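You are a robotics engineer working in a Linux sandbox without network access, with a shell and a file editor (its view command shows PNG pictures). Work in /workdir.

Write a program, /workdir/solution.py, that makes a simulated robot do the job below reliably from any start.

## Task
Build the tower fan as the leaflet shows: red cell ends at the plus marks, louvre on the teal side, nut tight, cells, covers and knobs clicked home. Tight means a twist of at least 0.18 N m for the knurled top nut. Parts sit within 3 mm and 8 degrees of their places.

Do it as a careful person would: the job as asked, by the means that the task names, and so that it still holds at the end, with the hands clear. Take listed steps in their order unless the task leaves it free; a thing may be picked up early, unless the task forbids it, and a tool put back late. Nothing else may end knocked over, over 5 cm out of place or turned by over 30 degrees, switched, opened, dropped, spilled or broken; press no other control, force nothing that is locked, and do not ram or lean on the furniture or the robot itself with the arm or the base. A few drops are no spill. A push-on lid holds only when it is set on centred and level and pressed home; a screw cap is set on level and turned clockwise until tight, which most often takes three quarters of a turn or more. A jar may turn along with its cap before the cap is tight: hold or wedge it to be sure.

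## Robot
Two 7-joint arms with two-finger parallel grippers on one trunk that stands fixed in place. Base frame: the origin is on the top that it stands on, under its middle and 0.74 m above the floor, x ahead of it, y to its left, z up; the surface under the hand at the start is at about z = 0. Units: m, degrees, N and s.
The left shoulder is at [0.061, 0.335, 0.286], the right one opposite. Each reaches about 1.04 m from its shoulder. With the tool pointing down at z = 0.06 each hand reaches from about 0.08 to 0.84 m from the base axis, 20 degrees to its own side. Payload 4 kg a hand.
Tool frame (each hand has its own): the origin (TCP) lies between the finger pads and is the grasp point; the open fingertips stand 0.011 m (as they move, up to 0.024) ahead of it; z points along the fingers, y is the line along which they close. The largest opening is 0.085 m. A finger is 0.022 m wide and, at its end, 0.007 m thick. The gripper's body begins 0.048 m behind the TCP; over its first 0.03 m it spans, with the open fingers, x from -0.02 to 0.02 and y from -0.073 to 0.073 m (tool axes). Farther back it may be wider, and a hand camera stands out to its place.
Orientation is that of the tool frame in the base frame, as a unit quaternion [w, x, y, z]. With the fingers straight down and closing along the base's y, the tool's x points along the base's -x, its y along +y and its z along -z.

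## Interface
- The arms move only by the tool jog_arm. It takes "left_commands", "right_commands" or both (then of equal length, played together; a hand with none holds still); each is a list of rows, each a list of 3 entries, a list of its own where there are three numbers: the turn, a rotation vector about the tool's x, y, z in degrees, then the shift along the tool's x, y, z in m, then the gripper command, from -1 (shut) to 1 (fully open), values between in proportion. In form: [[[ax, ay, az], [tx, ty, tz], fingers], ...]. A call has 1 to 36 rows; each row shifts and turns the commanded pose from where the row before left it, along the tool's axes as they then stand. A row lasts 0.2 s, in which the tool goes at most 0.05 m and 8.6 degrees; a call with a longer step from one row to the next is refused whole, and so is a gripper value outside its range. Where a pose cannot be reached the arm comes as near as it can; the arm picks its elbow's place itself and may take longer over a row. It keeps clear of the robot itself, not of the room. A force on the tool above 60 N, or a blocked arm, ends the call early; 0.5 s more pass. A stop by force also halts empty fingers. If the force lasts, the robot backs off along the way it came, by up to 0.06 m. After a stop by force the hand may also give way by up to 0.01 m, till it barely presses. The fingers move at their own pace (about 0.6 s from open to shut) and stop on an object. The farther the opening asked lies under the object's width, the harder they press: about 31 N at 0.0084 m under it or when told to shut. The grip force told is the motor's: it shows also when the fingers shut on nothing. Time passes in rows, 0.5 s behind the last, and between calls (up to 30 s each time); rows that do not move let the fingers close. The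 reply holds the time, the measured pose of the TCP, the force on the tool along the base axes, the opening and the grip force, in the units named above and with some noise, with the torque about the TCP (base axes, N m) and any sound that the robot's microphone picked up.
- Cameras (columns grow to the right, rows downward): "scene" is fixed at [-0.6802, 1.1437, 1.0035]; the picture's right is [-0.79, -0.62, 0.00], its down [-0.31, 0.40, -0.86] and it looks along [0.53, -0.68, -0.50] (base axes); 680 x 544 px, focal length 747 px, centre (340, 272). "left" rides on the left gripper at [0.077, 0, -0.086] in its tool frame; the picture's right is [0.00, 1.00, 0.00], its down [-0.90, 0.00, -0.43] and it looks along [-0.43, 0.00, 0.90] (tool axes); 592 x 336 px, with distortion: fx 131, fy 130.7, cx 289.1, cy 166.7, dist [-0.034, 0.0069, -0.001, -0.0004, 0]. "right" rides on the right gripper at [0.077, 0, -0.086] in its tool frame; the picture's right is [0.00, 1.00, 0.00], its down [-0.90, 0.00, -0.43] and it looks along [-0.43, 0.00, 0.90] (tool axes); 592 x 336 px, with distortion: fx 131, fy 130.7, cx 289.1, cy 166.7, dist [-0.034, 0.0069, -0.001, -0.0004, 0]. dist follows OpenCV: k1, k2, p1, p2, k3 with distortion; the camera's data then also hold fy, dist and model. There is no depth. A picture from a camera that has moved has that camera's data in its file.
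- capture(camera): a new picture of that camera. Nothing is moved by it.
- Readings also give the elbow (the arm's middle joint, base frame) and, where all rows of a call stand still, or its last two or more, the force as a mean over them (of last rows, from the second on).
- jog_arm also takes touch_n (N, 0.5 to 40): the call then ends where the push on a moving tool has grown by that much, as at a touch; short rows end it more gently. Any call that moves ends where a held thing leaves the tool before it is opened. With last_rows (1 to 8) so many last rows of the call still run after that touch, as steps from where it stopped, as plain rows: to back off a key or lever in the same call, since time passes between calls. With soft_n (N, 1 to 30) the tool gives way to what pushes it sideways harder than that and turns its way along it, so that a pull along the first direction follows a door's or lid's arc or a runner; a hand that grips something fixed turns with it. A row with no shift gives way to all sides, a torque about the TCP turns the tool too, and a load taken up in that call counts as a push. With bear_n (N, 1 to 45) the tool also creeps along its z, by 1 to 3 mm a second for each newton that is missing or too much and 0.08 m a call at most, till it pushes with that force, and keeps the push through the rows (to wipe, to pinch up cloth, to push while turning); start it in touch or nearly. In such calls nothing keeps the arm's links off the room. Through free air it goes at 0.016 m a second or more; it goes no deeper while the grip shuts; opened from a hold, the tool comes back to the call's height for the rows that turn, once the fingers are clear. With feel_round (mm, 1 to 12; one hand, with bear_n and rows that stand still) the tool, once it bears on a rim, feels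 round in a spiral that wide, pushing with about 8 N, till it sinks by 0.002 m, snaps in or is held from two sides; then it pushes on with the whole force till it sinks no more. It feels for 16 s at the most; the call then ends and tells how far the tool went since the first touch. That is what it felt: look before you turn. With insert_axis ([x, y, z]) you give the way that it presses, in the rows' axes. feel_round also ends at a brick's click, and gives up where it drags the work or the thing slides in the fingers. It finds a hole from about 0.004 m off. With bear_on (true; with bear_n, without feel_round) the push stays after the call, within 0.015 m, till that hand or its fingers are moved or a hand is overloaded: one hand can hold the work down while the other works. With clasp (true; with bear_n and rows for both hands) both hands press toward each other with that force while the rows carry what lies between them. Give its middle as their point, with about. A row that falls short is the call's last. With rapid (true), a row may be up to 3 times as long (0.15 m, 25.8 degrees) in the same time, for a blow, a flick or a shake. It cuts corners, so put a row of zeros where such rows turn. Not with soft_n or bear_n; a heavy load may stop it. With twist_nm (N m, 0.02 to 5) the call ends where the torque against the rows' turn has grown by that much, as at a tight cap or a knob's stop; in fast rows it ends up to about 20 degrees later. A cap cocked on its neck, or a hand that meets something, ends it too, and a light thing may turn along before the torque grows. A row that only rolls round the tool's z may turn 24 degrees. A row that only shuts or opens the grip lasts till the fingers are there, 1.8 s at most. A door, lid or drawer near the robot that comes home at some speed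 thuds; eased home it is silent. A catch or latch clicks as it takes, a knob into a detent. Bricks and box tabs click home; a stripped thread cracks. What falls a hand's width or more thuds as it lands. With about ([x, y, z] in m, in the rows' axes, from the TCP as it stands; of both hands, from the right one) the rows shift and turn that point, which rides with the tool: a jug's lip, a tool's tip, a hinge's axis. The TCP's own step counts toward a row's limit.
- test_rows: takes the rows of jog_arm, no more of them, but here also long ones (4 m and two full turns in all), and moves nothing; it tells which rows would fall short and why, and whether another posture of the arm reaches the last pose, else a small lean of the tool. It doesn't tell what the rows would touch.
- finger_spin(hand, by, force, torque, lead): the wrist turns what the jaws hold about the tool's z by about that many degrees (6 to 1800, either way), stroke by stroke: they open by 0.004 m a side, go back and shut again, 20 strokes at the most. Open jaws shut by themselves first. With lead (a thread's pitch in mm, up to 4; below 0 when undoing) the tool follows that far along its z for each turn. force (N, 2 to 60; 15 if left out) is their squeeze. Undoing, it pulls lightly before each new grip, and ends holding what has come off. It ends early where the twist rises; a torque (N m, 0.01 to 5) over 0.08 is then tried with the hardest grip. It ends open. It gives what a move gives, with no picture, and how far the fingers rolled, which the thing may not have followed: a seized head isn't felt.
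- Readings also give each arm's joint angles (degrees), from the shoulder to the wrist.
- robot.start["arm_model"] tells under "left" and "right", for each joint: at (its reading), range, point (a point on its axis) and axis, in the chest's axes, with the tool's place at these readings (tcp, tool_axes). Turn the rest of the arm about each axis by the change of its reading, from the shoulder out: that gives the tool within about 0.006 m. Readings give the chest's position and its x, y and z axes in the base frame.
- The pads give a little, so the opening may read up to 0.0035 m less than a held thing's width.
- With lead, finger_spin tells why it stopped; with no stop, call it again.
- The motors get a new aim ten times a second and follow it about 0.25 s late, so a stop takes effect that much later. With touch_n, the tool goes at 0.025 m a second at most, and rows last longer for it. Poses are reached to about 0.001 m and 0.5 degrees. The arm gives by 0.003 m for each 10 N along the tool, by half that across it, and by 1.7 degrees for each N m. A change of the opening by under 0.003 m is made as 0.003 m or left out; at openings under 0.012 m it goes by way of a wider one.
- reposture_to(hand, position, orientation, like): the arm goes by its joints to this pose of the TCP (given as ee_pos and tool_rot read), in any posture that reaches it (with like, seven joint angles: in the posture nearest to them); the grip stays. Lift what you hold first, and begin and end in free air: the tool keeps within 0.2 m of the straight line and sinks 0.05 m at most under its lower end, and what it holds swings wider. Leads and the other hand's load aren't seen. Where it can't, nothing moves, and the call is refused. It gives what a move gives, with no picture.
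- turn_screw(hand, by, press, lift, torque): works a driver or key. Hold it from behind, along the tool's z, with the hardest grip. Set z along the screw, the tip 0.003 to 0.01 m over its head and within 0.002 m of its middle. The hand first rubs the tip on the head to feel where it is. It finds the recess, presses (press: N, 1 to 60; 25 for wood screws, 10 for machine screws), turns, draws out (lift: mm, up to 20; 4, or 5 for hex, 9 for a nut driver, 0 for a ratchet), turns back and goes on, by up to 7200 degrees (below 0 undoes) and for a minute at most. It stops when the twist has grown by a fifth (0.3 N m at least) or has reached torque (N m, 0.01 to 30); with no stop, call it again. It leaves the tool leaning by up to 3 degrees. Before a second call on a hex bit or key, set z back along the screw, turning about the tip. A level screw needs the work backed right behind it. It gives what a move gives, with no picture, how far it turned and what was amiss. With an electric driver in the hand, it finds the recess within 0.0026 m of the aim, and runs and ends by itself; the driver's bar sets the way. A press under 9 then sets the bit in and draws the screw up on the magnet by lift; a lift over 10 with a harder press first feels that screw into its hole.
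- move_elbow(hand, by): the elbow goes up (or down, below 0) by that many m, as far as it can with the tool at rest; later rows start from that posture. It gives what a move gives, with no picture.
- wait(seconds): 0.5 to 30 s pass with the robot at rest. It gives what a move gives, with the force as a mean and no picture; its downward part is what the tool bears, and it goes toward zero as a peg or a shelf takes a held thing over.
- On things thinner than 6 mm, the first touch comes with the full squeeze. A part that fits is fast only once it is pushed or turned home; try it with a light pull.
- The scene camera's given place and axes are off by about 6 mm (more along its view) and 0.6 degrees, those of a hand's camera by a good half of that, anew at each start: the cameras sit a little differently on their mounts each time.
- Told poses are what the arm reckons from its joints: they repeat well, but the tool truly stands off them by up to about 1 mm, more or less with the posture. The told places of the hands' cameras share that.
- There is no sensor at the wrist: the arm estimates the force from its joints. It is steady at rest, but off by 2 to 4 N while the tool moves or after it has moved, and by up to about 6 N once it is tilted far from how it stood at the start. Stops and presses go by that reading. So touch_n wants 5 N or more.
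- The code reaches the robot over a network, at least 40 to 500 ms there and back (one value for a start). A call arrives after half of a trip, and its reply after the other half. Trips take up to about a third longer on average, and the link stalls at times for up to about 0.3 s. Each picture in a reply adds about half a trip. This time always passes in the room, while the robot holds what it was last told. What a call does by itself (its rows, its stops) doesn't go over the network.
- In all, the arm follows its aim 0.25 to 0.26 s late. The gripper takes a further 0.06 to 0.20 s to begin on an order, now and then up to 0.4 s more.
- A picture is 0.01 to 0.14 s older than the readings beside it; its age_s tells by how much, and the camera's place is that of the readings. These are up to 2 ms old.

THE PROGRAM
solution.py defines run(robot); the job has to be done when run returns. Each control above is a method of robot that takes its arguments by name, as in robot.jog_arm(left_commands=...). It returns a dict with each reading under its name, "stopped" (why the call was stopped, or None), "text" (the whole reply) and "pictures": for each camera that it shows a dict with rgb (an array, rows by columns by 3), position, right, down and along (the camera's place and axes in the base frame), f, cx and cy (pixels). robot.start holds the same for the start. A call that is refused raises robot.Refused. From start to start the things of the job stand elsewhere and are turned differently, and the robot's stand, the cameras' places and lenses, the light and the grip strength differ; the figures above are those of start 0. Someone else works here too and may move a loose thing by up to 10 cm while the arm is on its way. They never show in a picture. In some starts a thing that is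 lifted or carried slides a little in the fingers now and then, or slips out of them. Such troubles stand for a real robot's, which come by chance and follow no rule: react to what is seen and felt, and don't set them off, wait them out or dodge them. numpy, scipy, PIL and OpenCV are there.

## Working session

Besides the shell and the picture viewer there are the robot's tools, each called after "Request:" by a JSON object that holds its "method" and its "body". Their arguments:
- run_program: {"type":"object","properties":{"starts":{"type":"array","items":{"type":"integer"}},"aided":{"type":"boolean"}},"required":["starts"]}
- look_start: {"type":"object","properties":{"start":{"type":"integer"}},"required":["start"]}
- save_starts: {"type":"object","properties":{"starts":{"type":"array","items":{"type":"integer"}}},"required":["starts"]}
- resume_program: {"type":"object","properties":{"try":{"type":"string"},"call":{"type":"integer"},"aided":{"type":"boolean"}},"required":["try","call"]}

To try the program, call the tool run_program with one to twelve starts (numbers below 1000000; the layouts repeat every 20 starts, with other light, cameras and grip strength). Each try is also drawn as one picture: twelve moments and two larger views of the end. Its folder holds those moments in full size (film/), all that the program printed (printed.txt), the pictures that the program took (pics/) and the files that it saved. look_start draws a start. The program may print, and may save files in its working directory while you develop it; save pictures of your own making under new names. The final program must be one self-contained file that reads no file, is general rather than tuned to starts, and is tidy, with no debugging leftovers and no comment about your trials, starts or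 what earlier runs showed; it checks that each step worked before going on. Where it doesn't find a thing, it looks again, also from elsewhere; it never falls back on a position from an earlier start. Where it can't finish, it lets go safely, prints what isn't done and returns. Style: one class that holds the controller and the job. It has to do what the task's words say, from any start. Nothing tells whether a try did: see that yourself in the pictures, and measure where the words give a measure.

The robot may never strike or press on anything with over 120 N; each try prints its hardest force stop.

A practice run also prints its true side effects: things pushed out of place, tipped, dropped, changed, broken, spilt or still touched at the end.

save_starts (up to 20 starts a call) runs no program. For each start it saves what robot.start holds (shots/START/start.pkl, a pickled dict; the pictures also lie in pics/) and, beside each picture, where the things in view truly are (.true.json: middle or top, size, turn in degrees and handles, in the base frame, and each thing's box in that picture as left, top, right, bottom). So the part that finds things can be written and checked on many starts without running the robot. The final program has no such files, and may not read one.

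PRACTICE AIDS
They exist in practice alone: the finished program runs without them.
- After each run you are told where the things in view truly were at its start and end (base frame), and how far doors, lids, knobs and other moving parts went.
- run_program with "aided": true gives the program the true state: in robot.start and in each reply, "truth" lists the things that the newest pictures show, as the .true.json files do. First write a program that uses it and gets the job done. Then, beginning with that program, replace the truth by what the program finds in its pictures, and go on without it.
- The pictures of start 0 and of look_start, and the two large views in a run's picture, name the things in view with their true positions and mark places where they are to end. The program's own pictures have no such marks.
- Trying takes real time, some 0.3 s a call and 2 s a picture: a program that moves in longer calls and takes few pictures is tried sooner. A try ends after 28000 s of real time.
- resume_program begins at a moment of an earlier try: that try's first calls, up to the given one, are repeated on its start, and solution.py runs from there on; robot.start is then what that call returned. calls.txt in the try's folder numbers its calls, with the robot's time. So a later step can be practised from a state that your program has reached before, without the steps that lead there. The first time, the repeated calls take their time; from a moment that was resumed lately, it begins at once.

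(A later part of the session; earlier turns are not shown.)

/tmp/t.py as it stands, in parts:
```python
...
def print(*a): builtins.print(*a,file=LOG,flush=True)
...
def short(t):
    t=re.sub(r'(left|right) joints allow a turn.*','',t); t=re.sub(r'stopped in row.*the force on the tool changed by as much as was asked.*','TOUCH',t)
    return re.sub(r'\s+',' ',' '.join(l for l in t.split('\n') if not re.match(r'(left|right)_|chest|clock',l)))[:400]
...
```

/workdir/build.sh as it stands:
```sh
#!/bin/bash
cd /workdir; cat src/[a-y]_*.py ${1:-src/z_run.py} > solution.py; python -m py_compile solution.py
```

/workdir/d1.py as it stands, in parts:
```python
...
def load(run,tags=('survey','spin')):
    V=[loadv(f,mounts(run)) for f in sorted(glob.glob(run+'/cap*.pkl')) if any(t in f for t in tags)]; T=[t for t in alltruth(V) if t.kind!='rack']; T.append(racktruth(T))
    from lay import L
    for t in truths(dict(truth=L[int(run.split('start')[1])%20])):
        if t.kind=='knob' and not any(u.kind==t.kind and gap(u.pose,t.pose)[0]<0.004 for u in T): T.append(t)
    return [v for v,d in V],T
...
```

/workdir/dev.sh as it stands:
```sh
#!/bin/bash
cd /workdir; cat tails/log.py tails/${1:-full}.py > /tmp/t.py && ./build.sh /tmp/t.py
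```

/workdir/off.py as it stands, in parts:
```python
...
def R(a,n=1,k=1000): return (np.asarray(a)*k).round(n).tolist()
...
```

```bash
cd /workdir && cat src/n_handling.py src/o_job.py src/z_run.py tails/log.py tails/full.py off.py
```

```text
    # ------------------------------------------------------------ taking and letting go

    def take(self, parts, goals, grips):
        """Takes up one of the parts in a grip that suits the goals. False if there is no such grip."""
        for _ in range(3):
            plan = min(filter(None, (self.plan(part, goals, grips) for part in parts)), key=lambda p: p.cost, default=None)
            if plan is None:
                return False
            hand, part, planned = plan.hand, plan.part, plan.part.pose
            self.make_way_for(hand)
            self.travel(hand, plan.way.joints)
            self.jaws[hand] = gaping(plan.grip.width)
            self.move(hand, plan.way.poses[1], rest=3)
            self.aim_at(part, self.look(hand))
            length, angle = gap(planned, part.pose)
            if length < 7 * MM and angle < 8:
                self.grasp(hand, part, plan.grip, part.pose @ inverse(planned) @ plan.way.poses)
                return True
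            self.move(hand, plan.way.poses[0])
        raise Setback(f"the {part.kind} keeps moving")

    def aim_at(self, part, view):
        """Finds a part under the hand."""
        if part.host:
            fit = fit_shape([view], KINDS[part.kind].solids, part.pose, (2, 2, 0.3, 1, 1, 1.5), self.others(part))
            if fit.support > 0.35:
                part.pose = fit.pose
                return
        elif self.spot(part, [view], 0.13):
            return
        raise Setback(f"the {part.kind} is not where it was")

    def grasp(self, hand, part, grip, path):
        self.move(hand, path[1])
        self.move(hand, path[-1], touch_n=12, rest=1)
        self.set_jaws(hand, 0)
        if abs(self.opening(hand) - grip.width) > 4 * MM:
            self.set_jaws(hand, gaping(grip.width))
            raise Setback(f"the {part.kind} is not between the fingers")
        part.host, in_hand = None, inverse(grip.pose)
        self.held = SimpleNamespace(hand=hand, part=part, width=grip.width, in_hand=in_hand, grasped=in_hand)
        self.move(hand, path[1], pace=0.015)
        self.move(hand, path[0], rest=2)

    def height_of_load(self):
        return (self.tool(self.held.hand) @ self.held.in_hand)[2, 3]

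    def lower(self, height, force, pace):
        """Lowers the part in hand straight down to a height, or until it pushes with `force`."""
        hand = self.held.hand
        return self.jog(hand, raised(self.aim[hand], height - self.height_of_load()), touch_n=force, pace=pace)

    def let_go(self, clear):
        """Opens the fingers a little and rises to the height `clear`."""
        hand, part = self.held.hand, self.held.part
        self.note(part, self.tool(hand) @ self.held.in_hand)
        self.set_jaws(hand, loosened(self.held.width))
        self.held = None
        self.move(hand, raised(self.aim[hand], 0.025), pace=0.01)
        self.move(hand, raised(self.aim[hand], max(clear - self.aim[hand][2, 3], 0)), rest=2)

    def carry_to(self, goals):
        """Carries the part in hand to the start of its way down to one of the goals, and gives that way."""
        hold, hand = self.held, self.held.hand
        self.make_way_for(hand)
        way = self.put_way(hand, hold.part.kind, hold.in_hand, hold.width, goals, self.obstacles(hand), self.joints(hand))
        if way is None:
            raise Setback(f"there is no way to put the {hold.part.kind} down")
        self.travel(hand, way.joints)
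        self.move(hand, way.poses[0], rest=2)
        return way

    def set_down(self, goals):
        """Sets the part in hand down on the table."""
        hand, part = self.held.hand, self.held.part
        way = self.carry_to(goals)
        goal = way.poses[-1] @ self.held.in_hand
        self.move(hand, raised(way.poses[-1], 0.015))
        self.lower(goal[2, 3] - 5 * MM, 6, 0.002)
        self.let_go(way.poses[-1][2, 3] + 0.06)
        self.note(part, goal)
        if not self.spot(part, [self.look(hand)], 0.05):
            raise Setback(f"the {part.kind} does not stand where it was put")

    def open_places(self, part):
        """Poses in which a part stands upright with much room round it."""
        places, room = self.free_places(part, 0.012)
        best = places[np.argsort(-room.round(2) + 0.05 * np.linalg.norm(places - (0.27, 0), axis=1))[:12:3]]
        if not len(best):
            raise Setback("there is no free place on the table")
        yaws = np.arange(0, 360 / len(KINDS[part.kind].turns), 30)
        return [standing(x, y, 0, yaw) @ resting(KINDS[part.kind]) for x, y in best for yaw in yaws]

    def bring_out(self, parts):
        """Sets a part that is awkward to take down in the open."""
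        goals = self.open_places(parts[0])
        if not self.take(parts, goals, KINDS[parts[0].kind].grips):
            raise Setback(f"the {parts[0].kind} cannot be reached")
        self.set_down(goals)

    # ------------------------------------------------------------ building a part in

    def line_up(self, step):
        """Brings the part in hand to just over its way in, by sight. Gives the height at which the hand is clear."""
        hold, hand = self.held, self.held.hand
        for _ in range(3):
            way = self.carry_to([raised(self.base.pose @ step.seat, step.release)])
            seat = raised(inverse(self.base.pose) @ way.poses[-1] @ hold.in_hand, -step.release)
            view = self.look(hand)
            self.check_hold(view)
            if self.check_tower(view):
                break
        else:
            raise Setback("the base keeps moving")
        for attempt in range(4):
            goal = raised(self.base.pose @ seat, step.entry + 6 * MM) @ inverse(hold.in_hand)
            length, angle = gap(self.aim[hand], goal)
            if attempt and length < 1.5 * MM and angle < 1:
                self.move(hand, goal, rest=1)
                return way.poses[0][2, 3]
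            self.move(hand, raised(goal, max(self.aim[hand][2, 3] - goal[2, 3], 0)), raised(goal, 0.012 * (not attempt)))
            self.move(hand, goal, touch_n=8, rest=2)
            view = self.look(hand)
            self.check_hold(view)
            if not self.check_tower(view):
                break
        raise Setback(f"the {step.name} does not line up")

    def insert(self, step):
        """Lowers the part into its guides, feeling for them if it meets a rim."""
        hand, home = self.held.hand, (self.base.pose @ step.seat)[2, 3]
        self.clicked = False
        for attempt in range(3):
            self.lower(home + step.release + MM, 8, 0.004)
            if self.clicked or self.height_of_load() < home + step.slack:
                return
            if attempt < 2:
                self.jog(hand, rest=2, bear_n=12, feel_round=4, insert_axis=(-self.aim[hand][2, :3]).tolist())
        raise Setback(f"the {step.name} does not go in")

    def push_home(self, step):
        hand, home = self.held.hand, (self.base.pose @ step.seat)[2, 3]
        for attempt in range(3):
            self.lower(home - 0.012, step.push + 4 * attempt, 0.001)
            self.jog(hand, raised(self.aim[hand], 1.5 * MM), rest=1)
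            if self.clicked or step.push < CLICK:
                return
        raise Setback(f"the {step.name} does not click")

    def tighten_nut(self):
        hand = self.held.hand
        for _ in range(4):
            self.order("finger_spin", hand=hand, by=1080, force=20, torque=0.07, lead=1.0)
            self.aim[hand] = self.tool(hand)

    def build_in(self, step):
        if not self.held:
            parts = [thing for thing in self.things if thing.kind == step.kind and thing.host is not self.base]
            if not parts:
                raise Setback(f"the {step.name} is not to be seen")
            goals = [raised(self.base.pose @ step.seat, step.release)]
            if not self.take(parts, goals, grips_for(step)):
                self.bring_out(parts)
                if not self.take(parts, goals, grips_for(step)):
                    raise Setback(f"no grip suits the {step.name}")
        hand, part = self.held.hand, self.held.part
        clear = self.line_up(step)
        self.insert(step)
        if step.push:
            self.push_home(step)
        if step.kind == "nut":
            self.tighten_nut()
        self.let_go(clear)
        part.host, part.seat = self.base, step.seat
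        self.note(self.base, self.base.pose)
        self.check_tower(self.look(hand))

    # ------------------------------------------------------------ the job

    def make_room(self):
        """Moves the base, as little as will do, if the hands lack room round it."""
        if self.has_room(self.base.pose):
            return
        places = self.free_places(self.base, 0.005)[0]
        for x, y in places[np.argsort(np.linalg.norm(places - self.base.pose[:2, 3], axis=1))][::3]:
            goal = standing(x, y, 0, yaw_of(self.base.pose))
            if self.has_room(goal) and self.take([self.base], [goal], KINDS["base"].grips):
                return self.set_down([goal])

    def rise(self):
        """Lifts both hands straight up, clear of everything on the table."""
        for hand in HANDS:
            goal = raised(self.aim[hand], max(0.34 - self.aim[hand][2, 3], 0))
            goal[0, 3] = min(goal[0, 3], 0.4)
            self.jog(hand, raised(self.aim[hand], goal[2, 3] - self.aim[hand][2, 3]), goal, pace=0.02)

    def recover(self):
        """Gets the hands clear after a setback and looks at everything anew."""
        if self.held and abs(self.opening(self.held.hand) - self.held.width) > 5 * MM:
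            self.things.remove(self.held.part)
            self.held = None
        self.rise()
        if self.walls_seen:
            views = self.survey(afresh=True)
            self.find_fixtures(views)
            self.find_parts(views)

    def persist(self, name, action, *arguments):
        """Tries an action until it works, a few times at most."""
        for attempt in range(4):
            try:
                if attempt:
                    self.recover()
                return action(*arguments)
            except Setback as setback:
                print(f"{name}: {setback}")
        raise Setback(f"{name} failed")

    def build(self):
        todo = list(STEPS)
        try:
            self.rise()
            self.persist("looking round", self.get_bearings)
            self.persist("making room", self.make_room)
            while todo:
                self.persist(todo[0].name, self.build_in, todo[0])
                todo.pop(0)
        except Setback:
            print("Not done:", ", ".join(step.name for step in todo))
        for hand in HANDS:
            self.travel(hand, self.rests[hand])


def run(robot):
    FanBuilder(robot).build()

import pickle, time, os, sys, builtins, re, traceback
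LOG=open('log.txt','w')
def print(*a): builtins.print(*a,file=LOG,flush=True)
NAMES={'tower base':'base','ring motor':'motor','top plate':'plate','impeller drum':'drum','grooved side':'side','slatted louvre':'louvre','intake mesh':'mesh','knurled top nut':'nut','tower cell':'cell','cell cover':'cover','fluted knob':'knob'}
def R(a,n=1,k=1000): return (np.asarray(a)*k).round(n).tolist()
def short(t):
    t=re.sub(r'(left|right) joints allow a turn.*','',t); t=re.sub(r'stopped in row.*the force on the tool changed by as much as was asked.*','TOUCH',t)
    return re.sub(r'\s+',' ',' '.join(l for l in t.split('\n') if not re.match(r'(left|right)_|chest|clock',l)))[:400]
class Spy:
    def __init__(s,robot): s.r=robot; s.start=robot.start; s.Refused=robot.Refused; s.calls=0; s.last=None
    def __getattr__(s,name):
        def call(**a):
            s.calls+=1; s.last=getattr(s.r,name)(**a); return s.last
        return call
_fit=fit_shape
FITS=[]
def fit_shape(*a,**k):
    f=_fit(*a,**k); FITS.append(f); return f
_sighting=sighting
SIGHTS=[]
def sighting(*a,**k):
    f=_sighting(*a,**k); SIGHTS.append(f); return f
class Logged(FanBuilder):
    verbose=False; tag='survey'; truth=()
    def order(self, control, **a):
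        r=FanBuilder.order(self,control,**a)
        h=a.get('hand') or ('left' if 'left_commands' in a else 'right')
        if self.verbose or r['stopped'] or 'heard' in r['text']:
            print('  #',self.robot.calls,control,{k:v for k,v in a.items() if 'commands' not in k and k not in('like','orientation','position','insert_axis')},R(r[h+'_ee_pos']),'z',self.held and R(self.height_of_load()),'F',r[h+'_contact_force'],'Tz',r[h+'_torque'][2],'w',r[h+'_gripper_width'],'|',short(r['text']))
        return r
    def state_dict(self):
        return dict(things=[(t.kind,t.pose,t.host and self.things.index(t.host),t.seat) for t in self.things],room=[tuple(s) for s in self.room],walls_seen=self.walls_seen,
            held=self.held and dict(vars(self.held),part=self.things.index(self.held.part)),bias=dict(self.bias),aim=dict(self.aim),jaws=dict(self.jaws),mounts=dict(self.mounts),arms={h:tuple(a) for h,a in self.arms.items()})
    def restore(self,d):
        self.things=[Thing(k,p,h,s) for k,p,h,s in d['things']]
        for t in self.things: t.host=None if t.host is None else self.things[t.host]
        self.base=next((t for t in self.things if t.kind=='base'),None); self.room=[Solid(*r) for r in d['room']]; self.walls_seen=d['walls_seen']
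        self.held=d['held'] and SimpleNamespace(**dict(d['held'],part=self.things[d['held']['part']]))
        for k in ('bias','aim','jaws','mounts'): setattr(self,k,dict(d[k]))
    def look(self,hand):
        v=FanBuilder.look(self,hand); r=self.robot.last; d=dict(r['pictures'][hand]); t=r.get('truth') or []
        self.truth=t['things'] if isinstance(t,dict) else t
        d.update(truth=self.truth,read={k:v for k,v in self.state.items() if k not in('pictures','truth','arm_model')},hand=hand,tag=self.tag,mount=self.mounts[hand],**self.state_dict())
        pickle.dump(d,open(f'cap_{self.robot.calls:04d}_{self.tag}.pkl','wb'))
        return v
    def err(self,kind,pose):
        c=[t for t in self.truth if NAMES.get(t['name'])==kind]
        if not c: return ''
        P=[standing(*t['centre'][:2],t['centre'][2]-(0.076 if kind=='base' else 0),t['yaw']) for t in c]; k=int(np.argmin([gap(p,pose)[0] for p in P]))
        n=len(KINDS[kind].turns); per=360 if kind=='base' else 360/n
        return f"err {R(pose[:3,3]-P[k][:3,3])} yaw {0 if per<90 else round((yaw_of(pose)-c[k]['yaw']+per/2)%per-per/2,1)} tilt {tilt_of(pose):.1f}/{c[k]['tilt']}"
    def check_hold(self,view):
        g=self.held.grasped; FanBuilder.check_hold(self,view); h=self.held; e=h.in_hand@inverse(g)
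        print('  hold',self.robot.calls,[round(f.support,2) for f in FITS[-2:]],FITS[-2].count,'moved',R(h.in_hand[:3,3]-g[:3,3]),R(rotation_vector(e[:3,:3]),1,57.3),self.err(h.part.kind,view.told@inverse(CAMERA)@h.in_hand))
    def check_tower(self,view):
        b=self.base.pose; n=len(FITS)
        try: return FanBuilder.check_tower(self,view)
        finally: print('  tower',self.robot.calls,round(FITS[n].support,2),FITS[n].count,'moved',R(self.base.pose[:3,3]-b[:3,3]),self.err('base',self.base.pose))
    def aim_at(self,part,view):
        b=part.pose; n=len(FITS); m=len(SIGHTS)
        try: FanBuilder.aim_at(self,part,view)
        finally: print('  aim',self.robot.calls,part.kind,[round(f.support,2) for f in FITS[n:n+1]],[round(f.score,2) for f in SIGHTS[m:]],'moved',R(part.pose[:3,3]-b[:3,3]),self.err(part.kind,part.pose))
    def grasp(self,hand,part,grip,path):
        print('  grasp',hand,'pitch',round(np.degrees(np.arcsin(grip.pose[2,0]))),R(part.pose[:3,3],0)); FanBuilder.grasp(self,hand,part,grip,path); self.tag='put_'+part.kind
    def take(self,parts,*a):
        self.tag='take_'+parts[0].kind; return FanBuilder.take(self,parts,*a)
    def survey(self,*a,**k):
        self.tag='survey'; return FanBuilder.survey(self,*a,**k)
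    def circle_base(self,*a):
        self.tag='spin'; return FanBuilder.circle_base(self,*a)
    def insert(self,step):
        self.verbose=True; print('  home',R((self.base.pose@step.seat)[2,3])); return FanBuilder.insert(self,step)
    def let_go(self,*a):
        self.verbose=False; self.tag='after_'+self.held.part.kind; return FanBuilder.let_go(self,*a)
    def recover(self):
        self.verbose=False; print('  RECOVER',self.robot.calls); return FanBuilder.recover(self)
    def find_parts(self,views):
        FanBuilder.find_parts(self,views); print('  things',' '.join(f'{t.kind}({t.pose[0,3]*1000:.0f},{t.pose[1,3]*1000:.0f}'+(f',t{tilt_of(t.pose):.0f})' if tilt_of(t.pose)>10 else ')') for t in self.things if t.host is not self.base),'MISSING',[k for k in SEARCH_ORDER if self.missing(k)])
    def persist(self,name,*a):
        pickle.dump(self.state_dict(),open(f'state_{self.robot.calls:04d}.pkl','wb'))
        print('==',name,'call',self.robot.calls,'clock',self.state['clock'],'cpu',round(time.process_time())); return FanBuilder.persist(self,name,*a)
def run(robot):
    s=Logged(Spy(robot))
    try: s.build(); print('END',s.robot.calls,s.state['clock'])
    except Exception: print(traceback.format_exc()); raise
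import sys,time,pickle,glob,os
for f in sorted(glob.glob('/workdir/src/[a-j]_*.py')): exec(compile(open(f).read(),f,'exec'))
from PIL import Image
from dev import tile
NAMES={'tower base':'base','ring motor':'motor','top plate':'plate','impeller drum':'drum','grooved side':'side','slatted louvre':'louvre','intake mesh':'mesh','knurled top nut':'nut','tower cell':'cell','cell cover':'cover','fluted knob':'knob','slotted block':'rack'}
def R(a,n=1,k=1000): return (np.asarray(a)*k).round(n).tolist()
def loadv(f,mounts=None):
    d=pickle.load(open(f,'rb')); h=d['hand']; rd=d['read']; S=list(MAST)
    for o in HANDS: S+=arm_solids(Arm(*d['arms'][o]),np.radians(rd[o+'_joint angles']))[:3 if o==h else None]
    m=mounts[h] if mounts else d['mount']
    return make_view(h,d,m,rd[h+'_gripper_width'],S),d
def truths(d):
    t=d['truth']; t=t['things'] if isinstance(t,dict) else t
    return [SimpleNamespace(kind=NAMES[u['name']],t=u,pose=standing(*u['centre'][:2],u['centre'][2]-(0.076 if 'base' in u['name'] else 0),u['yaw'])) for u in t if u['name'] in NAMES]
def draw(view,sets,centre=None,size=50,zoom=4,others=()):
    c=project(view,centre if centre is not None else sets[0][0].pose[:3,3]); x0,y0=int(c[0]-size),int(c[1]-size)
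    M=np.array([[zoom,0,(-x0+.5)*zoom-.5],[0,zoom,(-y0+.5)*zoom-.5]],float)
    im=cv2.warpAffine(view.image,M,(2*size*zoom,)*2,flags=cv2.INTER_CUBIC).clip(0,255).astype(np.uint8)
    for S,col in zip(sets,[(255,0,255),(255,255,0),(0,255,255)]*9):
        p,_,rim=visible_outline(view,S,list(others))
        for q,r in zip(project(view,p)@M[:,:2].T+M[:,2],rim): cv2.circle(im,(int(q[0]*16),int(q[1]*16)),12 if r else 6,col,-1,cv2.LINE_AA,4)
    return im
def cal(run,tags=('spin',)):
    V=[loadv(f,{h:np.zeros(6) for h in HANDS}) for f in sorted(glob.glob(run+'/cap*.pkl')) if any(t in f for t in tags)]
    out={}
    for h in HANDS:
        vs=[v for v,d in V if v.hand==h]; b=[t for v,d in V if v.hand==h for t in truths(d) if t.kind=='base'][-1]
        B=KINDS['base'].solids
        m,p,s=fit_mount(vs,B,b.pose,posed(b.pose,KINDS['base'].extras)); out[h]=(m,p,s,b.pose)
    return out

def mounts(run):
    f=run+'/mounts.pk'
    if not os.path.exists(f): o=cal(run,('spin','survey') if '010' in run or '009' in run else ('survey','take_base')); pickle.dump({h:o[h][0] for h in HANDS},open(f,'wb'))
    return pickle.load(open(f,'rb'))
def alltruth(V):
    out=[]
    for v,d in V:
        for t in truths(d):
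            if not any(u.kind==t.kind and gap(u.pose,t.pose)[0]<0.004 for u in out): out.append(t)
    return out

def robot_from(f):
    """FanBuilder with the state stored in a capture."""
    src=''.join(open(g).read() for g in sorted(glob.glob('/workdir/src/[k-y]_*.py')))
    if 'FanBuilder' not in globals(): exec(compile(src,'cls','exec'),globals())
    d=pickle.load(open(f,'rb')); s=FanBuilder.__new__(FanBuilder); s.state=d.get('read'); s.arms={h:Arm(*a) for h,a in d['arms'].items()}
    s.things=[Thing(k,p,h,e) for k,p,h,e in d['things']]
    for t in s.things: t.host=None if t.host is None else s.things[t.host]
    s.base=next((t for t in s.things if t.kind=='base'),None); s.room=[Solid(*r) for r in d['room']]; s.walls_seen=d['walls_seen']
    s.held=d['held'] and SimpleNamespace(**dict(d['held'],part=s.things[d['held']['part']]))
    for k in ('bias','aim','jaws','mounts'): setattr(s,k,dict(d[k]))
    s.rng=np.random.default_rng(0); s.rests={h:s.rest_posture(h) for h in HANDS}
    if 'hand' not in d: return s,None,d
    s.robot=SimpleNamespace(capture=lambda camera:dict(pictures={camera:d}))
    return s,s.look(d['hand']),d
```

View /workdir/start0/pics/000_scene.png

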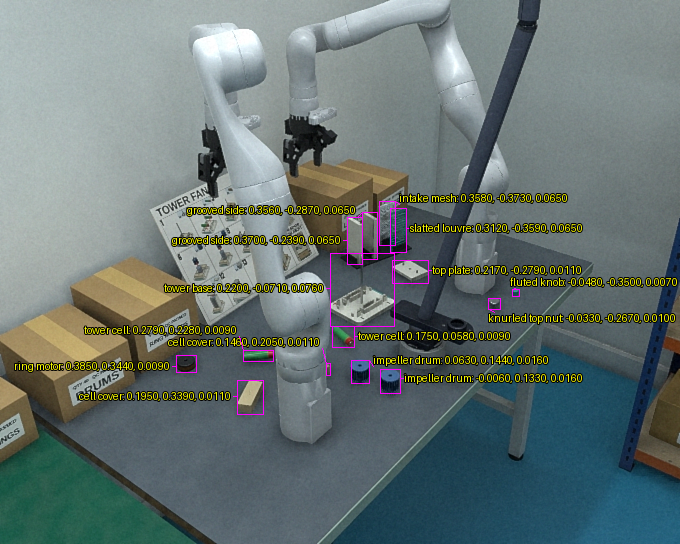

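```bash
cd /workdir && ls runs | tail -12 && ls runs/011_start42 | grep -v cap_ | head -40 && tail -60 runs/011_start42/log.txt | cut -c1-330
```

```text
010_start32
010_start33
010_start36
010_start37
011_start40
011_start41
011_start42
011_start43
011_start48
011_start55
011_start56
011_start57
calls.txt
film
film.png
log.txt
pics
printed.txt
solution.py
state_0002.pkl
state_0051.pkl
state_0078.pkl
state_0104.pkl
state_0128.pkl
state_0174.pkl
state_0199.pkl
state_0220.pkl
state_0250.pkl
state_0272.pkl
state_0297.pkl
state_0322.pkl
state_0343.pkl
state_0363.pkl
state_0386.pkl
state_0428.pkl
state_0452.pkl
  tower 354 0.66 269 moved [-0.4, -0.1, -0.3] err [0.1, 0.5, -0.6] yaw -0.1 tilt 0.0/0
  hold 357 [0.87, 0.87] 121 moved [0.2, 0.4, -0.2] [-0.2, 0.1, -0.1] err [0.0, 1.4, -0.5] yaw 0.1 tilt 1.0/0
  tower 357 0.69 273 moved [0.0, 0.2, -0.2] err [0.1, 0.8, -0.8] yaw -0.1 tilt 0.0/0
  home 71.7
  # 359 jog_arm {'touch_n': 8} [280.9, -222.4, 156.5] z 96.1 F [2.5, 0.0, 1.1] Tz -0.08 w 0.0548 | 
  tower 363 0.65 243 moved [0.3, -0.3, 0.4] err [0.4, 0.5, -0.4] yaw -0.1 tilt 0.0/0
== top plate call 363 clock 622.0 cpu 42
  aim 366 plate [0.81] [0.83] moved [-0.4, 1.2, 0.0] err [-0.2, 0.2, 0.0] yaw 0.0 tilt 0.0/0
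  grasp right pitch -12 [286.0, -341.0, 11.0]
  hold 375 [0.82, 0.83] 124 moved [0.9, 0.2, -0.7] [0.1, -1.2, -0.0] err [1.2, 0.8, 0.1] yaw 0.1 tilt 1.5/0
  tower 375 0.67 257 moved [-0.6, -0.2, -0.5] err [-0.2, 0.3, -0.9] yaw -0.1 tilt 0.0/0
  hold 378 [0.84, 0.84] 125 moved [0.9, 0.2, -0.7] [0.0, -1.3, 0.1] err [0.9, -0.0, 0.4] yaw -0.4 tilt 1.0/1
  tower 378 0.7 220 moved [0.1, 0.0, 0.1] err [-0.1, 0.3, -0.9] yaw -0.1 tilt 0.0/0
  home 136.1
  # 380 jog_arm {'touch_n': 8} [282.0, -200.9, 151.6] z 137.9 F [3.6, -0.8, 5.0] Tz -0.25 w 0.0581 | 
  # 381 jog_arm {'touch_n': 15} [281.6, -200.9, 150.9] z 137.2 F [2.2, -1.2, 1.1] Tz -0.29 w 0.0581 |  TOUCH
  # 382 jog_arm {} [281.8, -201.2, 152.8] z 139.1 F [3.1, -1.0, -0.6] Tz -0.25 w 0.0581 | 
  tower 386 0.69 270 moved [-0.4, 0.2, 0.7] err [-0.5, 0.5, -0.2] yaw -0.2 tilt 0.0/0
== nut call 386 clock 650.5 cpu 43
  aim 389 nut [0.52] [0.69] moved [-0.1, -0.9, -0.0] err [0.2, -0.2, 0.0] yaw 0 tilt 0.0/0
  grasp right pitch -24 [127.0, -495.0, 10.0]
  # 400 jog_arm {'touch_n': 6} [290.9, -15.3, 36.7] z 9.6 F [2.4, -0.3, 2.2] Tz -0.07 w 0.0248 |  TOUCH
  aim 407 nut [0.61] [0.75] moved [-1.7, 1.1, -0.0] err [0.3, 1.5, -0.0] yaw 0 tilt 0.0/0
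  grasp right pitch 0 [284.0, -14.0, 10.0]
  hold 415 [0.78, 0.78] 41 moved [-0.2, 0.1, 0.2] [-0.1, -0.5, 0.0] err [0.3, 0.8, -0.7] yaw 0 tilt 1.0/0
  tower 415 0.75 240 moved [-0.0, 0.1, -0.1] err [-0.5, 0.6, -0.2] yaw 0.1 tilt 0.0/0
  hold 418 [0.59, 0.58] 41 moved [-0.2, 0.2, 0.2] [-0.1, 0.2, 0.0] err [1.0, 0.4, -0.1] yaw 0 tilt 1.2/0
  tower 418 0.73 254 moved [0.7, -0.1, 0.2] err [0.2, 0.6, -0.1] yaw 0.0 tilt 0.0/0
  home 149.4
  # 420 jog_arm {'touch_n': 8} [280.9, -200.2, 180.3] z 155.7 F [0.7, 0.2, 2.4] Tz -0.2 w 0.0251 | 
  # 421 finger_spin {'hand': 'right', 'by': 1080, 'force': 20, 'torque': 0.07, 'lead': 1.0} [279.4, -201.2, 176.9] z 152.3 F [1.6, -0.3, -0.6] Tz -0.16 w 0.0381 | fingers rolled: 880.0 strokes: 6
  # 422 finger_spin {'hand': 'right', 'by': 1080, 'force': 20, 'torque': 0.07, 'lead': 1.0} [279.6, -201.0, 174.0] z 149.4 F [0.4, -0.6, -0.2] Tz 0.09 w 0.0381 | fingers rolled: 890.0 strokes: 6
  # 423 finger_spin {'hand': 'right', 'by': 1080, 'force': 20, 'torque': 0.07, 'lead': 1.0} [279.7, -200.6, 172.0] z 147.4 F [1.3, 0.7, -0.1] Tz -0.1 w 0.0381 | fingers rolled: 372.0 strokes: 5 stopped: the twist at the wrist rose to the torque asked for
  # 424 finger_spin {'hand': 'right', 'by': 1080, 'force': 20, 'torque': 0.07, 'lead': 1.0} [279.8, -200.6, 172.0] z 147.4 F [1.2, 0.7, -0.1] Tz -0.09 w 0.0381 | fingers rolled: 1.0 strokes: 2 stopped: the twist at the wrist rose to the torque asked for
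  tower 428 0.76 260 moved [-0.7, 0.2, -0.0] err [-0.5, 0.8, -0.1] yaw -0.2 tilt 0.0/0
== first knob call 428 clock 899.6 cpu 46
  aim 432 knob [0.55] [0.64] moved [2.0, -0.5, -0.0] err [1.0, 0.9, 0.0] yaw 0 tilt 0.0/0
  grasp right pitch -24 [196.0, -608.0, 7.0]
  hold 441 [0.69, 0.71] 22 moved [0.0, 0.1, -0.0] [-0.0, 0.9, 0.0] err [1.0, 0.1, -0.1] yaw 0 tilt 1.2/1
  tower 441 0.66 276 moved [0.3, -0.6, -0.5] err [-0.3, 0.2, -0.6] yaw -0.2 tilt 0.0/0
  hold 444 [0.66, 0.72] 22 moved [-0.4, 0.1, 0.0] [-0.1, 0.8, 0.0] err [0.8, 0.4, -0.3] yaw 0 tilt 1.0/1
  tower 444 0.63 294 moved [0.4, 0.1, -0.1] err [0.1, 0.3, -0.7] yaw -0.3 tilt 0.0/0
  home 145.8
  # 446 jog_arm {'touch_n': 8} [261.8, -201.5, 171.3] z 148.3 F [2.0, -0.2, 5.2] Tz -0.12 w 0.0157 | 
  # 447 jog_arm {'touch_n': 30} [261.6, -201.3, 166.2] z 143.2 F [-1.0, -2.6, 33.1] Tz -0.14 w 0.0157 |  heard: snap
  # 448 jog_arm {} [261.6, -201.3, 166.2] z 143.2 F [-0.9, -2.3, 30.1] Tz -0.15 w 0.0157 | 
  tower 452 0.64 284 moved [-0.2, 0.0, 0.1] err [-0.1, 0.3, -0.6] yaw -0.4 tilt 0.0/0
== second knob call 452 clock 935.7 cpu 47
  aim 456 knob [0.58] [0.63] moved [0.8, 0.4, -0.0] err [-258.8, -382.1, -140.0] yaw 0 tilt 0.0/0
  grasp right pitch -24 [-5.0, -583.0, 7.0]
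  hold 465 [0.73, 0.73] 20 moved [-1.0, 0.2, -0.4] [-0.1, -0.1, 0.0] err [0.1, 0.3, -1.1] yaw 0 tilt 1.0/0
  tower 465 0.69 246 moved [0.2, 0.3, 0.3] err [0.1, 0.6, -0.4] yaw -0.4 tilt 0.0/0
  hold 468 [0.68, 0.74] 21 moved [-1.1, 0.2, -0.3] [-0.1, -0.2, 0.0] err [50.3, 0.8, 13.7] yaw 0 tilt 1.0/0
  tower 468 0.65 233 moved [-0.0, -0.0, -0.1] err [0.1, 0.6, -0.4] yaw -0.4 tilt 0.0/0
  home 146.1
  # 470 jog_arm {'touch_n': 8} [312.6, -200.2, 170.1] z 147.4 F [1.3, -0.3, 1.3] Tz -0.01 w 0.0157 | 
  # 471 jog_arm {'touch_n': 30} [313.2, -200.5, 166.4] z 143.7 F [-1.3, -0.6, 28.2] Tz -0.08 w 0.0157 |  heard: snap
  # 472 jog_arm {} [313.3, -200.5, 166.4] z 143.7 F [-1.0, -0.7, 25.9] Tz -0.09 w 0.0157 | 
  tower 476 0.66 277 moved [0.4, 0.0, 0.1] err [0.4, 0.6, -0.3] yaw -0.4 tilt 0.0/0
END 477 973.2
```

```bash
cd /workdir && sed -n 420,428p runs/011_start42/calls.txt | cut -c1-200; cat > tails/n1.py <<'EOF'
def run(robot):
    def show(tag,r):
        t=r.get('truth') or []; t=t['things'] if isinstance(t,dict) else t
        print(tag,R(r['right_ee_pos']),'F',r['right_contact_force'],'T',r['right_torque'],'w',r['right_gripper_width'],r['right_grasp_force'],'j7',r['right_joint angles'][6],short(r['text']),[(u['name'][:9],u['yaw'],u['centre'][2]) for u in t if 'nut' in u['name'] or 'base' in u['name']])
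    show('start',robot.wait(seconds=1)); show('cap',robot.capture(camera='right'))
    for tq in (0.12,0.18,0.25,0.25,0.35,0.5):
        show(f'spin {tq}',robot.finger_spin(hand='right',by=180,force=20,torque=tq,lead=1.0)); r=robot.capture(camera='right'); show('  cap',r)
    print(r['truth'])
EOF
./dev.sh n1
```

```text
420 702.1 s jog_arm
421 764.0 s finger_spin
422 835.8 s finger_spin
423 884.7 s finger_spin
424 896.1 s finger_spin
425 897.3 s jog_arm
426 898.4 s jog_arm
427 899.6 s jog_arm
428 899.6 s capture
```

Request:
{"method": "resume_program", "body": {"try": "011_start42", "call": 424, "aided": true}}

```text
start 42: the program crashed; ended at 898 s after 2 calls; force stops 0; side effects: none; picture: runs/012_start42/film.png
truly, at the start (base frame, m): tower base middle [0.28, -0.201, 0.076], turned -179.0 degrees; ring motor middle [0.347, 0.082, 0.009], turned -107.0 degrees; top plate middle [0.286, -0.341, 0.011], turned -177.0 degrees; impeller drum middle [0.418, -0.123, 0.016], turned 129.0 degrees; impeller drum middle [0.336, 0.152, 0.016], turned 174.0 degrees; impeller drum middle [0.404, 0.004, 0.016], turned -105.0 degrees; grooved side middle [0.273, -0.442, 0.065], turned 104.0 degrees; grooved side middle [0.286, -0.49, 0.065], turned -76.0 degrees; slatted louvre middle [0.285, -0.574, 0.065], turned -76.0 degrees; intake mesh middle [0.332, -0.562, 0.065], turned -76.0 degrees; tower cell middle [0.154, -0.014, 0.009], turned 137.0 degrees; cell cover middle [0.061, 0.112, 0.011], turned -98.0 degrees; tower cell middle [0.251, 0.039, 0.009], turned 89.0 degrees; cell cover middle [0.177, 0.16, 0.011], turned 72.0 degrees; fluted knob middle [-0.005, -0.583, 0.007], turned -179.0 degrees; carton of louvres middle [0.593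, -0.525, 0.085], turned -89.0 degrees
truly, at the end (base frame, m): tower base middle [0.28, -0.201, 0.076], turned -179.0 degrees; ring motor middle [0.28, -0.2, 0.023], turned 47.0 degrees; top plate middle [0.28, -0.201, 0.137], turned -179.0 degrees; impeller drum middle [0.281, -0.201, 0.112], turned 81.0 degrees; impeller drum middle [0.281, -0.201, 0.048], turned -80.0 degrees; impeller drum middle [0.281, -0.201, 0.08], turned -59.0 degrees; grooved side middle [0.251, -0.201, 0.073], turned -180.0 degrees; grooved side middle [0.309, -0.201, 0.073], turned 1.0 degrees; slatted louvre middle [0.28, -0.178, 0.073], turned 1.0 degrees; intake mesh middle [0.28, -0.223, 0.073], turned 1.0 degrees; knurled top nut middle [0.28, -0.201, 0.15], turned 51.0 degrees; cell cover middle [0.281, -0.247, 0.025], turned 1.0 degrees; fluted knob middle [0.195, -0.609, 0.007], turned 85.0 degrees; tower cell middle [0.281, -0.247, 0.023], turned -179.0 degrees; cell cover middle [0.28, -0.155, 0.025], turned 1.0 degrees; fluted knob middle [-0.005, -0.583, 0.007], turned -179.0 degrees
Traceback (most recent call last):
  File "solution.py", line 1636, in run
    show('start',robot.wait(seconds=1)); show('cap',robot.capture(camera='right'))
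                                         ~~~~^^^^^^^^^^^^^^^^^^^^^^^^^^^^^^^^^^^^^
  File "solution.py", line 1635, in show
    print(tag,R(r['right_ee_pos']),'F',r['right_contact_force'],'T',r['right_torque'],'w',r['right_gripper_width'],r['right_grasp_force'],'j7',r['right_joint angles'][6],short(r['text']),[(u['name'][:9],u['yaw'],u['centre'][2]) for u in t if 'nut' in u['name'] or 'base' in u['name']])
                ~^^^^^^^^^^^^^^^^
KeyError: 'right_ee_pos'
```

```bash
cd /workdir && cat > tails/n1.py <<'EOF'
def run(robot):
    def show(tag,r):
        t=robot.capture(camera='right').get('truth') or []; t=t['things'] if isinstance(t,dict) else t
        print(tag,R(r['right_ee_pos']),'F',r['right_contact_force'],'T',r['right_torque'],'w',r['right_gripper_width'],r['right_grasp_force'],'j7',r['right_joint angles'][6],short(r['text']),[(u['name'][:9],u['yaw'],u['centre'][2]) for u in t if 'nut' in u['name'] or 'base' in u['name']]); return t
    show('start',robot.wait(seconds=1))
    for tq in (0.12,0.18,0.25,0.25,0.35,0.5):
        t=show(f'spin {tq}',robot.finger_spin(hand='right',by=180,force=20,torque=tq,lead=1.0))
    print([u for u in t if 'nut' in u['name']])
EOF
./dev.sh n1
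```

```text
(no output)
```

Request:
{"method": "resume_program", "body": {"try": "011_start42", "call": 424, "aided": true}}

```text
start 42: the program ran to its end; ended at 1018 s after 14 calls; force stops 0; side effects: none; picture: runs/013_start42/film.png
truly, at the start (base frame, m): tower base middle [0.28, -0.201, 0.076], turned -179.0 degrees; ring motor middle [0.347, 0.082, 0.009], turned -107.0 degrees; top plate middle [0.286, -0.341, 0.011], turned -177.0 degrees; impeller drum middle [0.418, -0.123, 0.016], turned 129.0 degrees; impeller drum middle [0.336, 0.152, 0.016], turned 174.0 degrees; impeller drum middle [0.404, 0.004, 0.016], turned -105.0 degrees; grooved side middle [0.273, -0.442, 0.065], turned 104.0 degrees; grooved side middle [0.286, -0.49, 0.065], turned -76.0 degrees; slatted louvre middle [0.285, -0.574, 0.065], turned -76.0 degrees; intake mesh middle [0.332, -0.562, 0.065], turned -76.0 degrees; tower cell middle [0.154, -0.014, 0.009], turned 137.0 degrees; cell cover middle [0.061, 0.112, 0.011], turned -98.0 degrees; tower cell middle [0.251, 0.039, 0.009], turned 89.0 degrees; cell cover middle [0.177, 0.16, 0.011], turned 72.0 degrees; fluted knob middle [-0.005, -0.583, 0.007], turned -179.0 degrees; carton of louvres middle [0.593, -0.525, 0.085], turned -89.0 degrees
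truly, at the end (base frame, m): tower base middle [0.28, -0.201, 0.076], turned -179.0 degrees; top plate middle [0.28, -0.201, 0.137], turned -179.0 degrees; impeller drum middle [0.281, -0.201, 0.112], turned 81.0 degrees; impeller drum middle [0.281, -0.201, 0.048], turned -80.0 degrees; impeller drum middle [0.281, -0.201, 0.08], turned -59.0 degrees; grooved side middle [0.251, -0.201, 0.073], turned -180.0 degrees; grooved side middle [0.309, -0.201, 0.073], turned 1.0 degrees; slatted louvre middle [0.28, -0.178, 0.073], turned 1.0 degrees; knurled top nut middle [0.28, -0.201, 0.15], turned 12.0 degrees; cell cover middle [0.281, -0.247, 0.025], turned 1.0 degrees; cell cover middle [0.28, -0.155, 0.025], turned 1.0 degrees; fluted knob middle [-0.005, -0.583, 0.007], turned -179.0 degrees; tower fan leaflet middle [0.565, -0.188, 0.133], turned -91.0 degrees; slotted block middle [0.292, -0.514, 0.012], turned -76.0 degrees; carton of trim rings middle [0.599, 0.555, 0.055], turned -88.0 degrees
```

```bash
cd /workdir && cat runs/013_start42/log.txt | cut -c1-420
```

```text
start [279.8, -200.9, 172.1] F [1.4, 0.7, -0.1] T [-0.04, -0.01, -0.09] w 0.0381 0.0 j7 -7.3  [('tower bas', -179.0, 0.076), ('knurled t', 51.0, 0.15)]
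spin 0.12 [279.9, -200.8, 172.1] F [1.6, 0.3, -0.6] T [-0.07, 0.1, -0.05] w 0.0381 0.0 j7 -17.7 fingers rolled: 2.0 strokes: 2 stopped: the twist at the wrist rose to the torque asked for [('tower bas', -179.0, 0.076), ('knurled t', 40.0, 0.15)]
spin 0.18 [280.0, -201.0, 172.0] F [2.3, -0.1, -1.7] T [-0.08, 0.14, -0.1] w 0.0381 0.0 j7 -43.6 fingers rolled: 20.0 strokes: 2 stopped: the twist at the wrist rose to the torque asked for [('tower bas', -179.0, 0.076), ('knurled t', 27.0, 0.15)]
spin 0.25 [280.4, -200.8, 171.3] F [1.7, -0.6, 0.7] T [0.04, -0.07, -0.15] w 0.0381 0.0 j7 -29.9 fingers rolled: 42.0 strokes: 2 stopped: the twist at the wrist rose to the torque asked for [('tower bas', -179.0, 0.076), ('knurled t', 20.0, 0.15)]
spin 0.25 [280.5, -200.5, 170.7] F [2.1, 0.3, -0.3] T [0.0, 0.08, -0.15] w 0.0381 0.1 j7 -11.7 fingers rolled: 142.0 strokes: 5 stopped: the twist at the wrist rose to the torque asked for [('tower bas', -179.0, 0.076), ('knurled t', 13.0, 0.15)]
spin 0.35 [279.2, -200.7, 170.8] F [1.4, 0.2, -0.3] T [0.0, -0.12, -0.14] w 0.0381 0.0 j7 -51.7 fingers rolled: 60.0 strokes: 3 stopped: it turns too hard, or the strokes slip, at about 0.24 N m [('tower bas', -179.0, 0.076), ('knurled t', 12.0, 0.15)]
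spin 0.5 [280.3, -200.6, 171.1] F [2.1, 0.3, -0.9] T [-0.01, 0.0, -0.22] w 0.0381 0.1 j7 13.2 fingers rolled: 100.0 strokes: 4 stopped: it turns too hard, or the strokes slip, at about 0.26 N m [('tower bas', -179.0, 0.076), ('knurled t', 12.0, 0.15)]
[{'name': 'knurled top nut', 'centre': [0.28, -0.201, 0.15], 'size': [0.025, 0.025, 0.02], 'yaw': 12.0, 'tilt': 0, 'foot_top_z': [0.14, 0.16]}]
```

```bash
cd /workdir && cat > /tmp/g.py <<'EOF'
import pickle,glob,numpy as np
for r in sorted(glob.glob('runs/*')):
    out={}
    for f in sorted(glob.glob(r+'/cap*.pkl')):
        if 'survey' in f: continue
        d=pickle.load(open(f,'rb')); rd=d.get('read') or {}
        for h in ('left','right'):
            g=rd.get(h+'_grasp_force',0)
            if g>5: out.setdefault(h,[]).append(g)
    if out: print(r,{h:(round(float(np.median(v)),1),min(v),max(v),len(v)) for h,v in out.items()})
EOF
python /tmp/g.py
```

```text
runs/005_start15 {'left': (24.3, 24.3, 24.5, 3)}
runs/007_start15 {'right': (30.0, 29.4, 30.1, 7), 'left': (30.0, 29.0, 30.2, 3)}
runs/008_start15 {'right': (29.6, 29.0, 30.0, 3), 'left': (30.0, 29.5, 30.1, 3)}
runs/011_start40 {'left': (30.9, 30.5, 38.0, 7)}
runs/011_start41 {'left': (29.7, 29.2, 30.1, 23), 'right': (29.7, 29.4, 30.0, 2)}
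runs/011_start42 {'left': (22.9, 22.3, 23.5, 10), 'right': (22.7, 22.1, 23.2, 26)}
runs/011_start43 {'left': (41.8, 41.2, 42.1, 9), 'right': (41.9, 41.3, 42.3, 6)}
runs/011_start48 {'left': (42.8, 42.5, 43.2, 10), 'right': (42.5, 42.2, 42.9, 6)}
runs/011_start55 {'left': (23.7, 23.3, 24.0, 3), 'right': (23.6, 22.8, 24.2, 12)}
runs/011_start56 {'right': (30.7, 30.3, 31.4, 20), 'left': (30.9, 30.1, 30.9, 5)}
runs/011_start57 {'left': (35.9, 35.5, 36.2, 6), 'right': (35.6, 35.2, 35.9, 8)}
```

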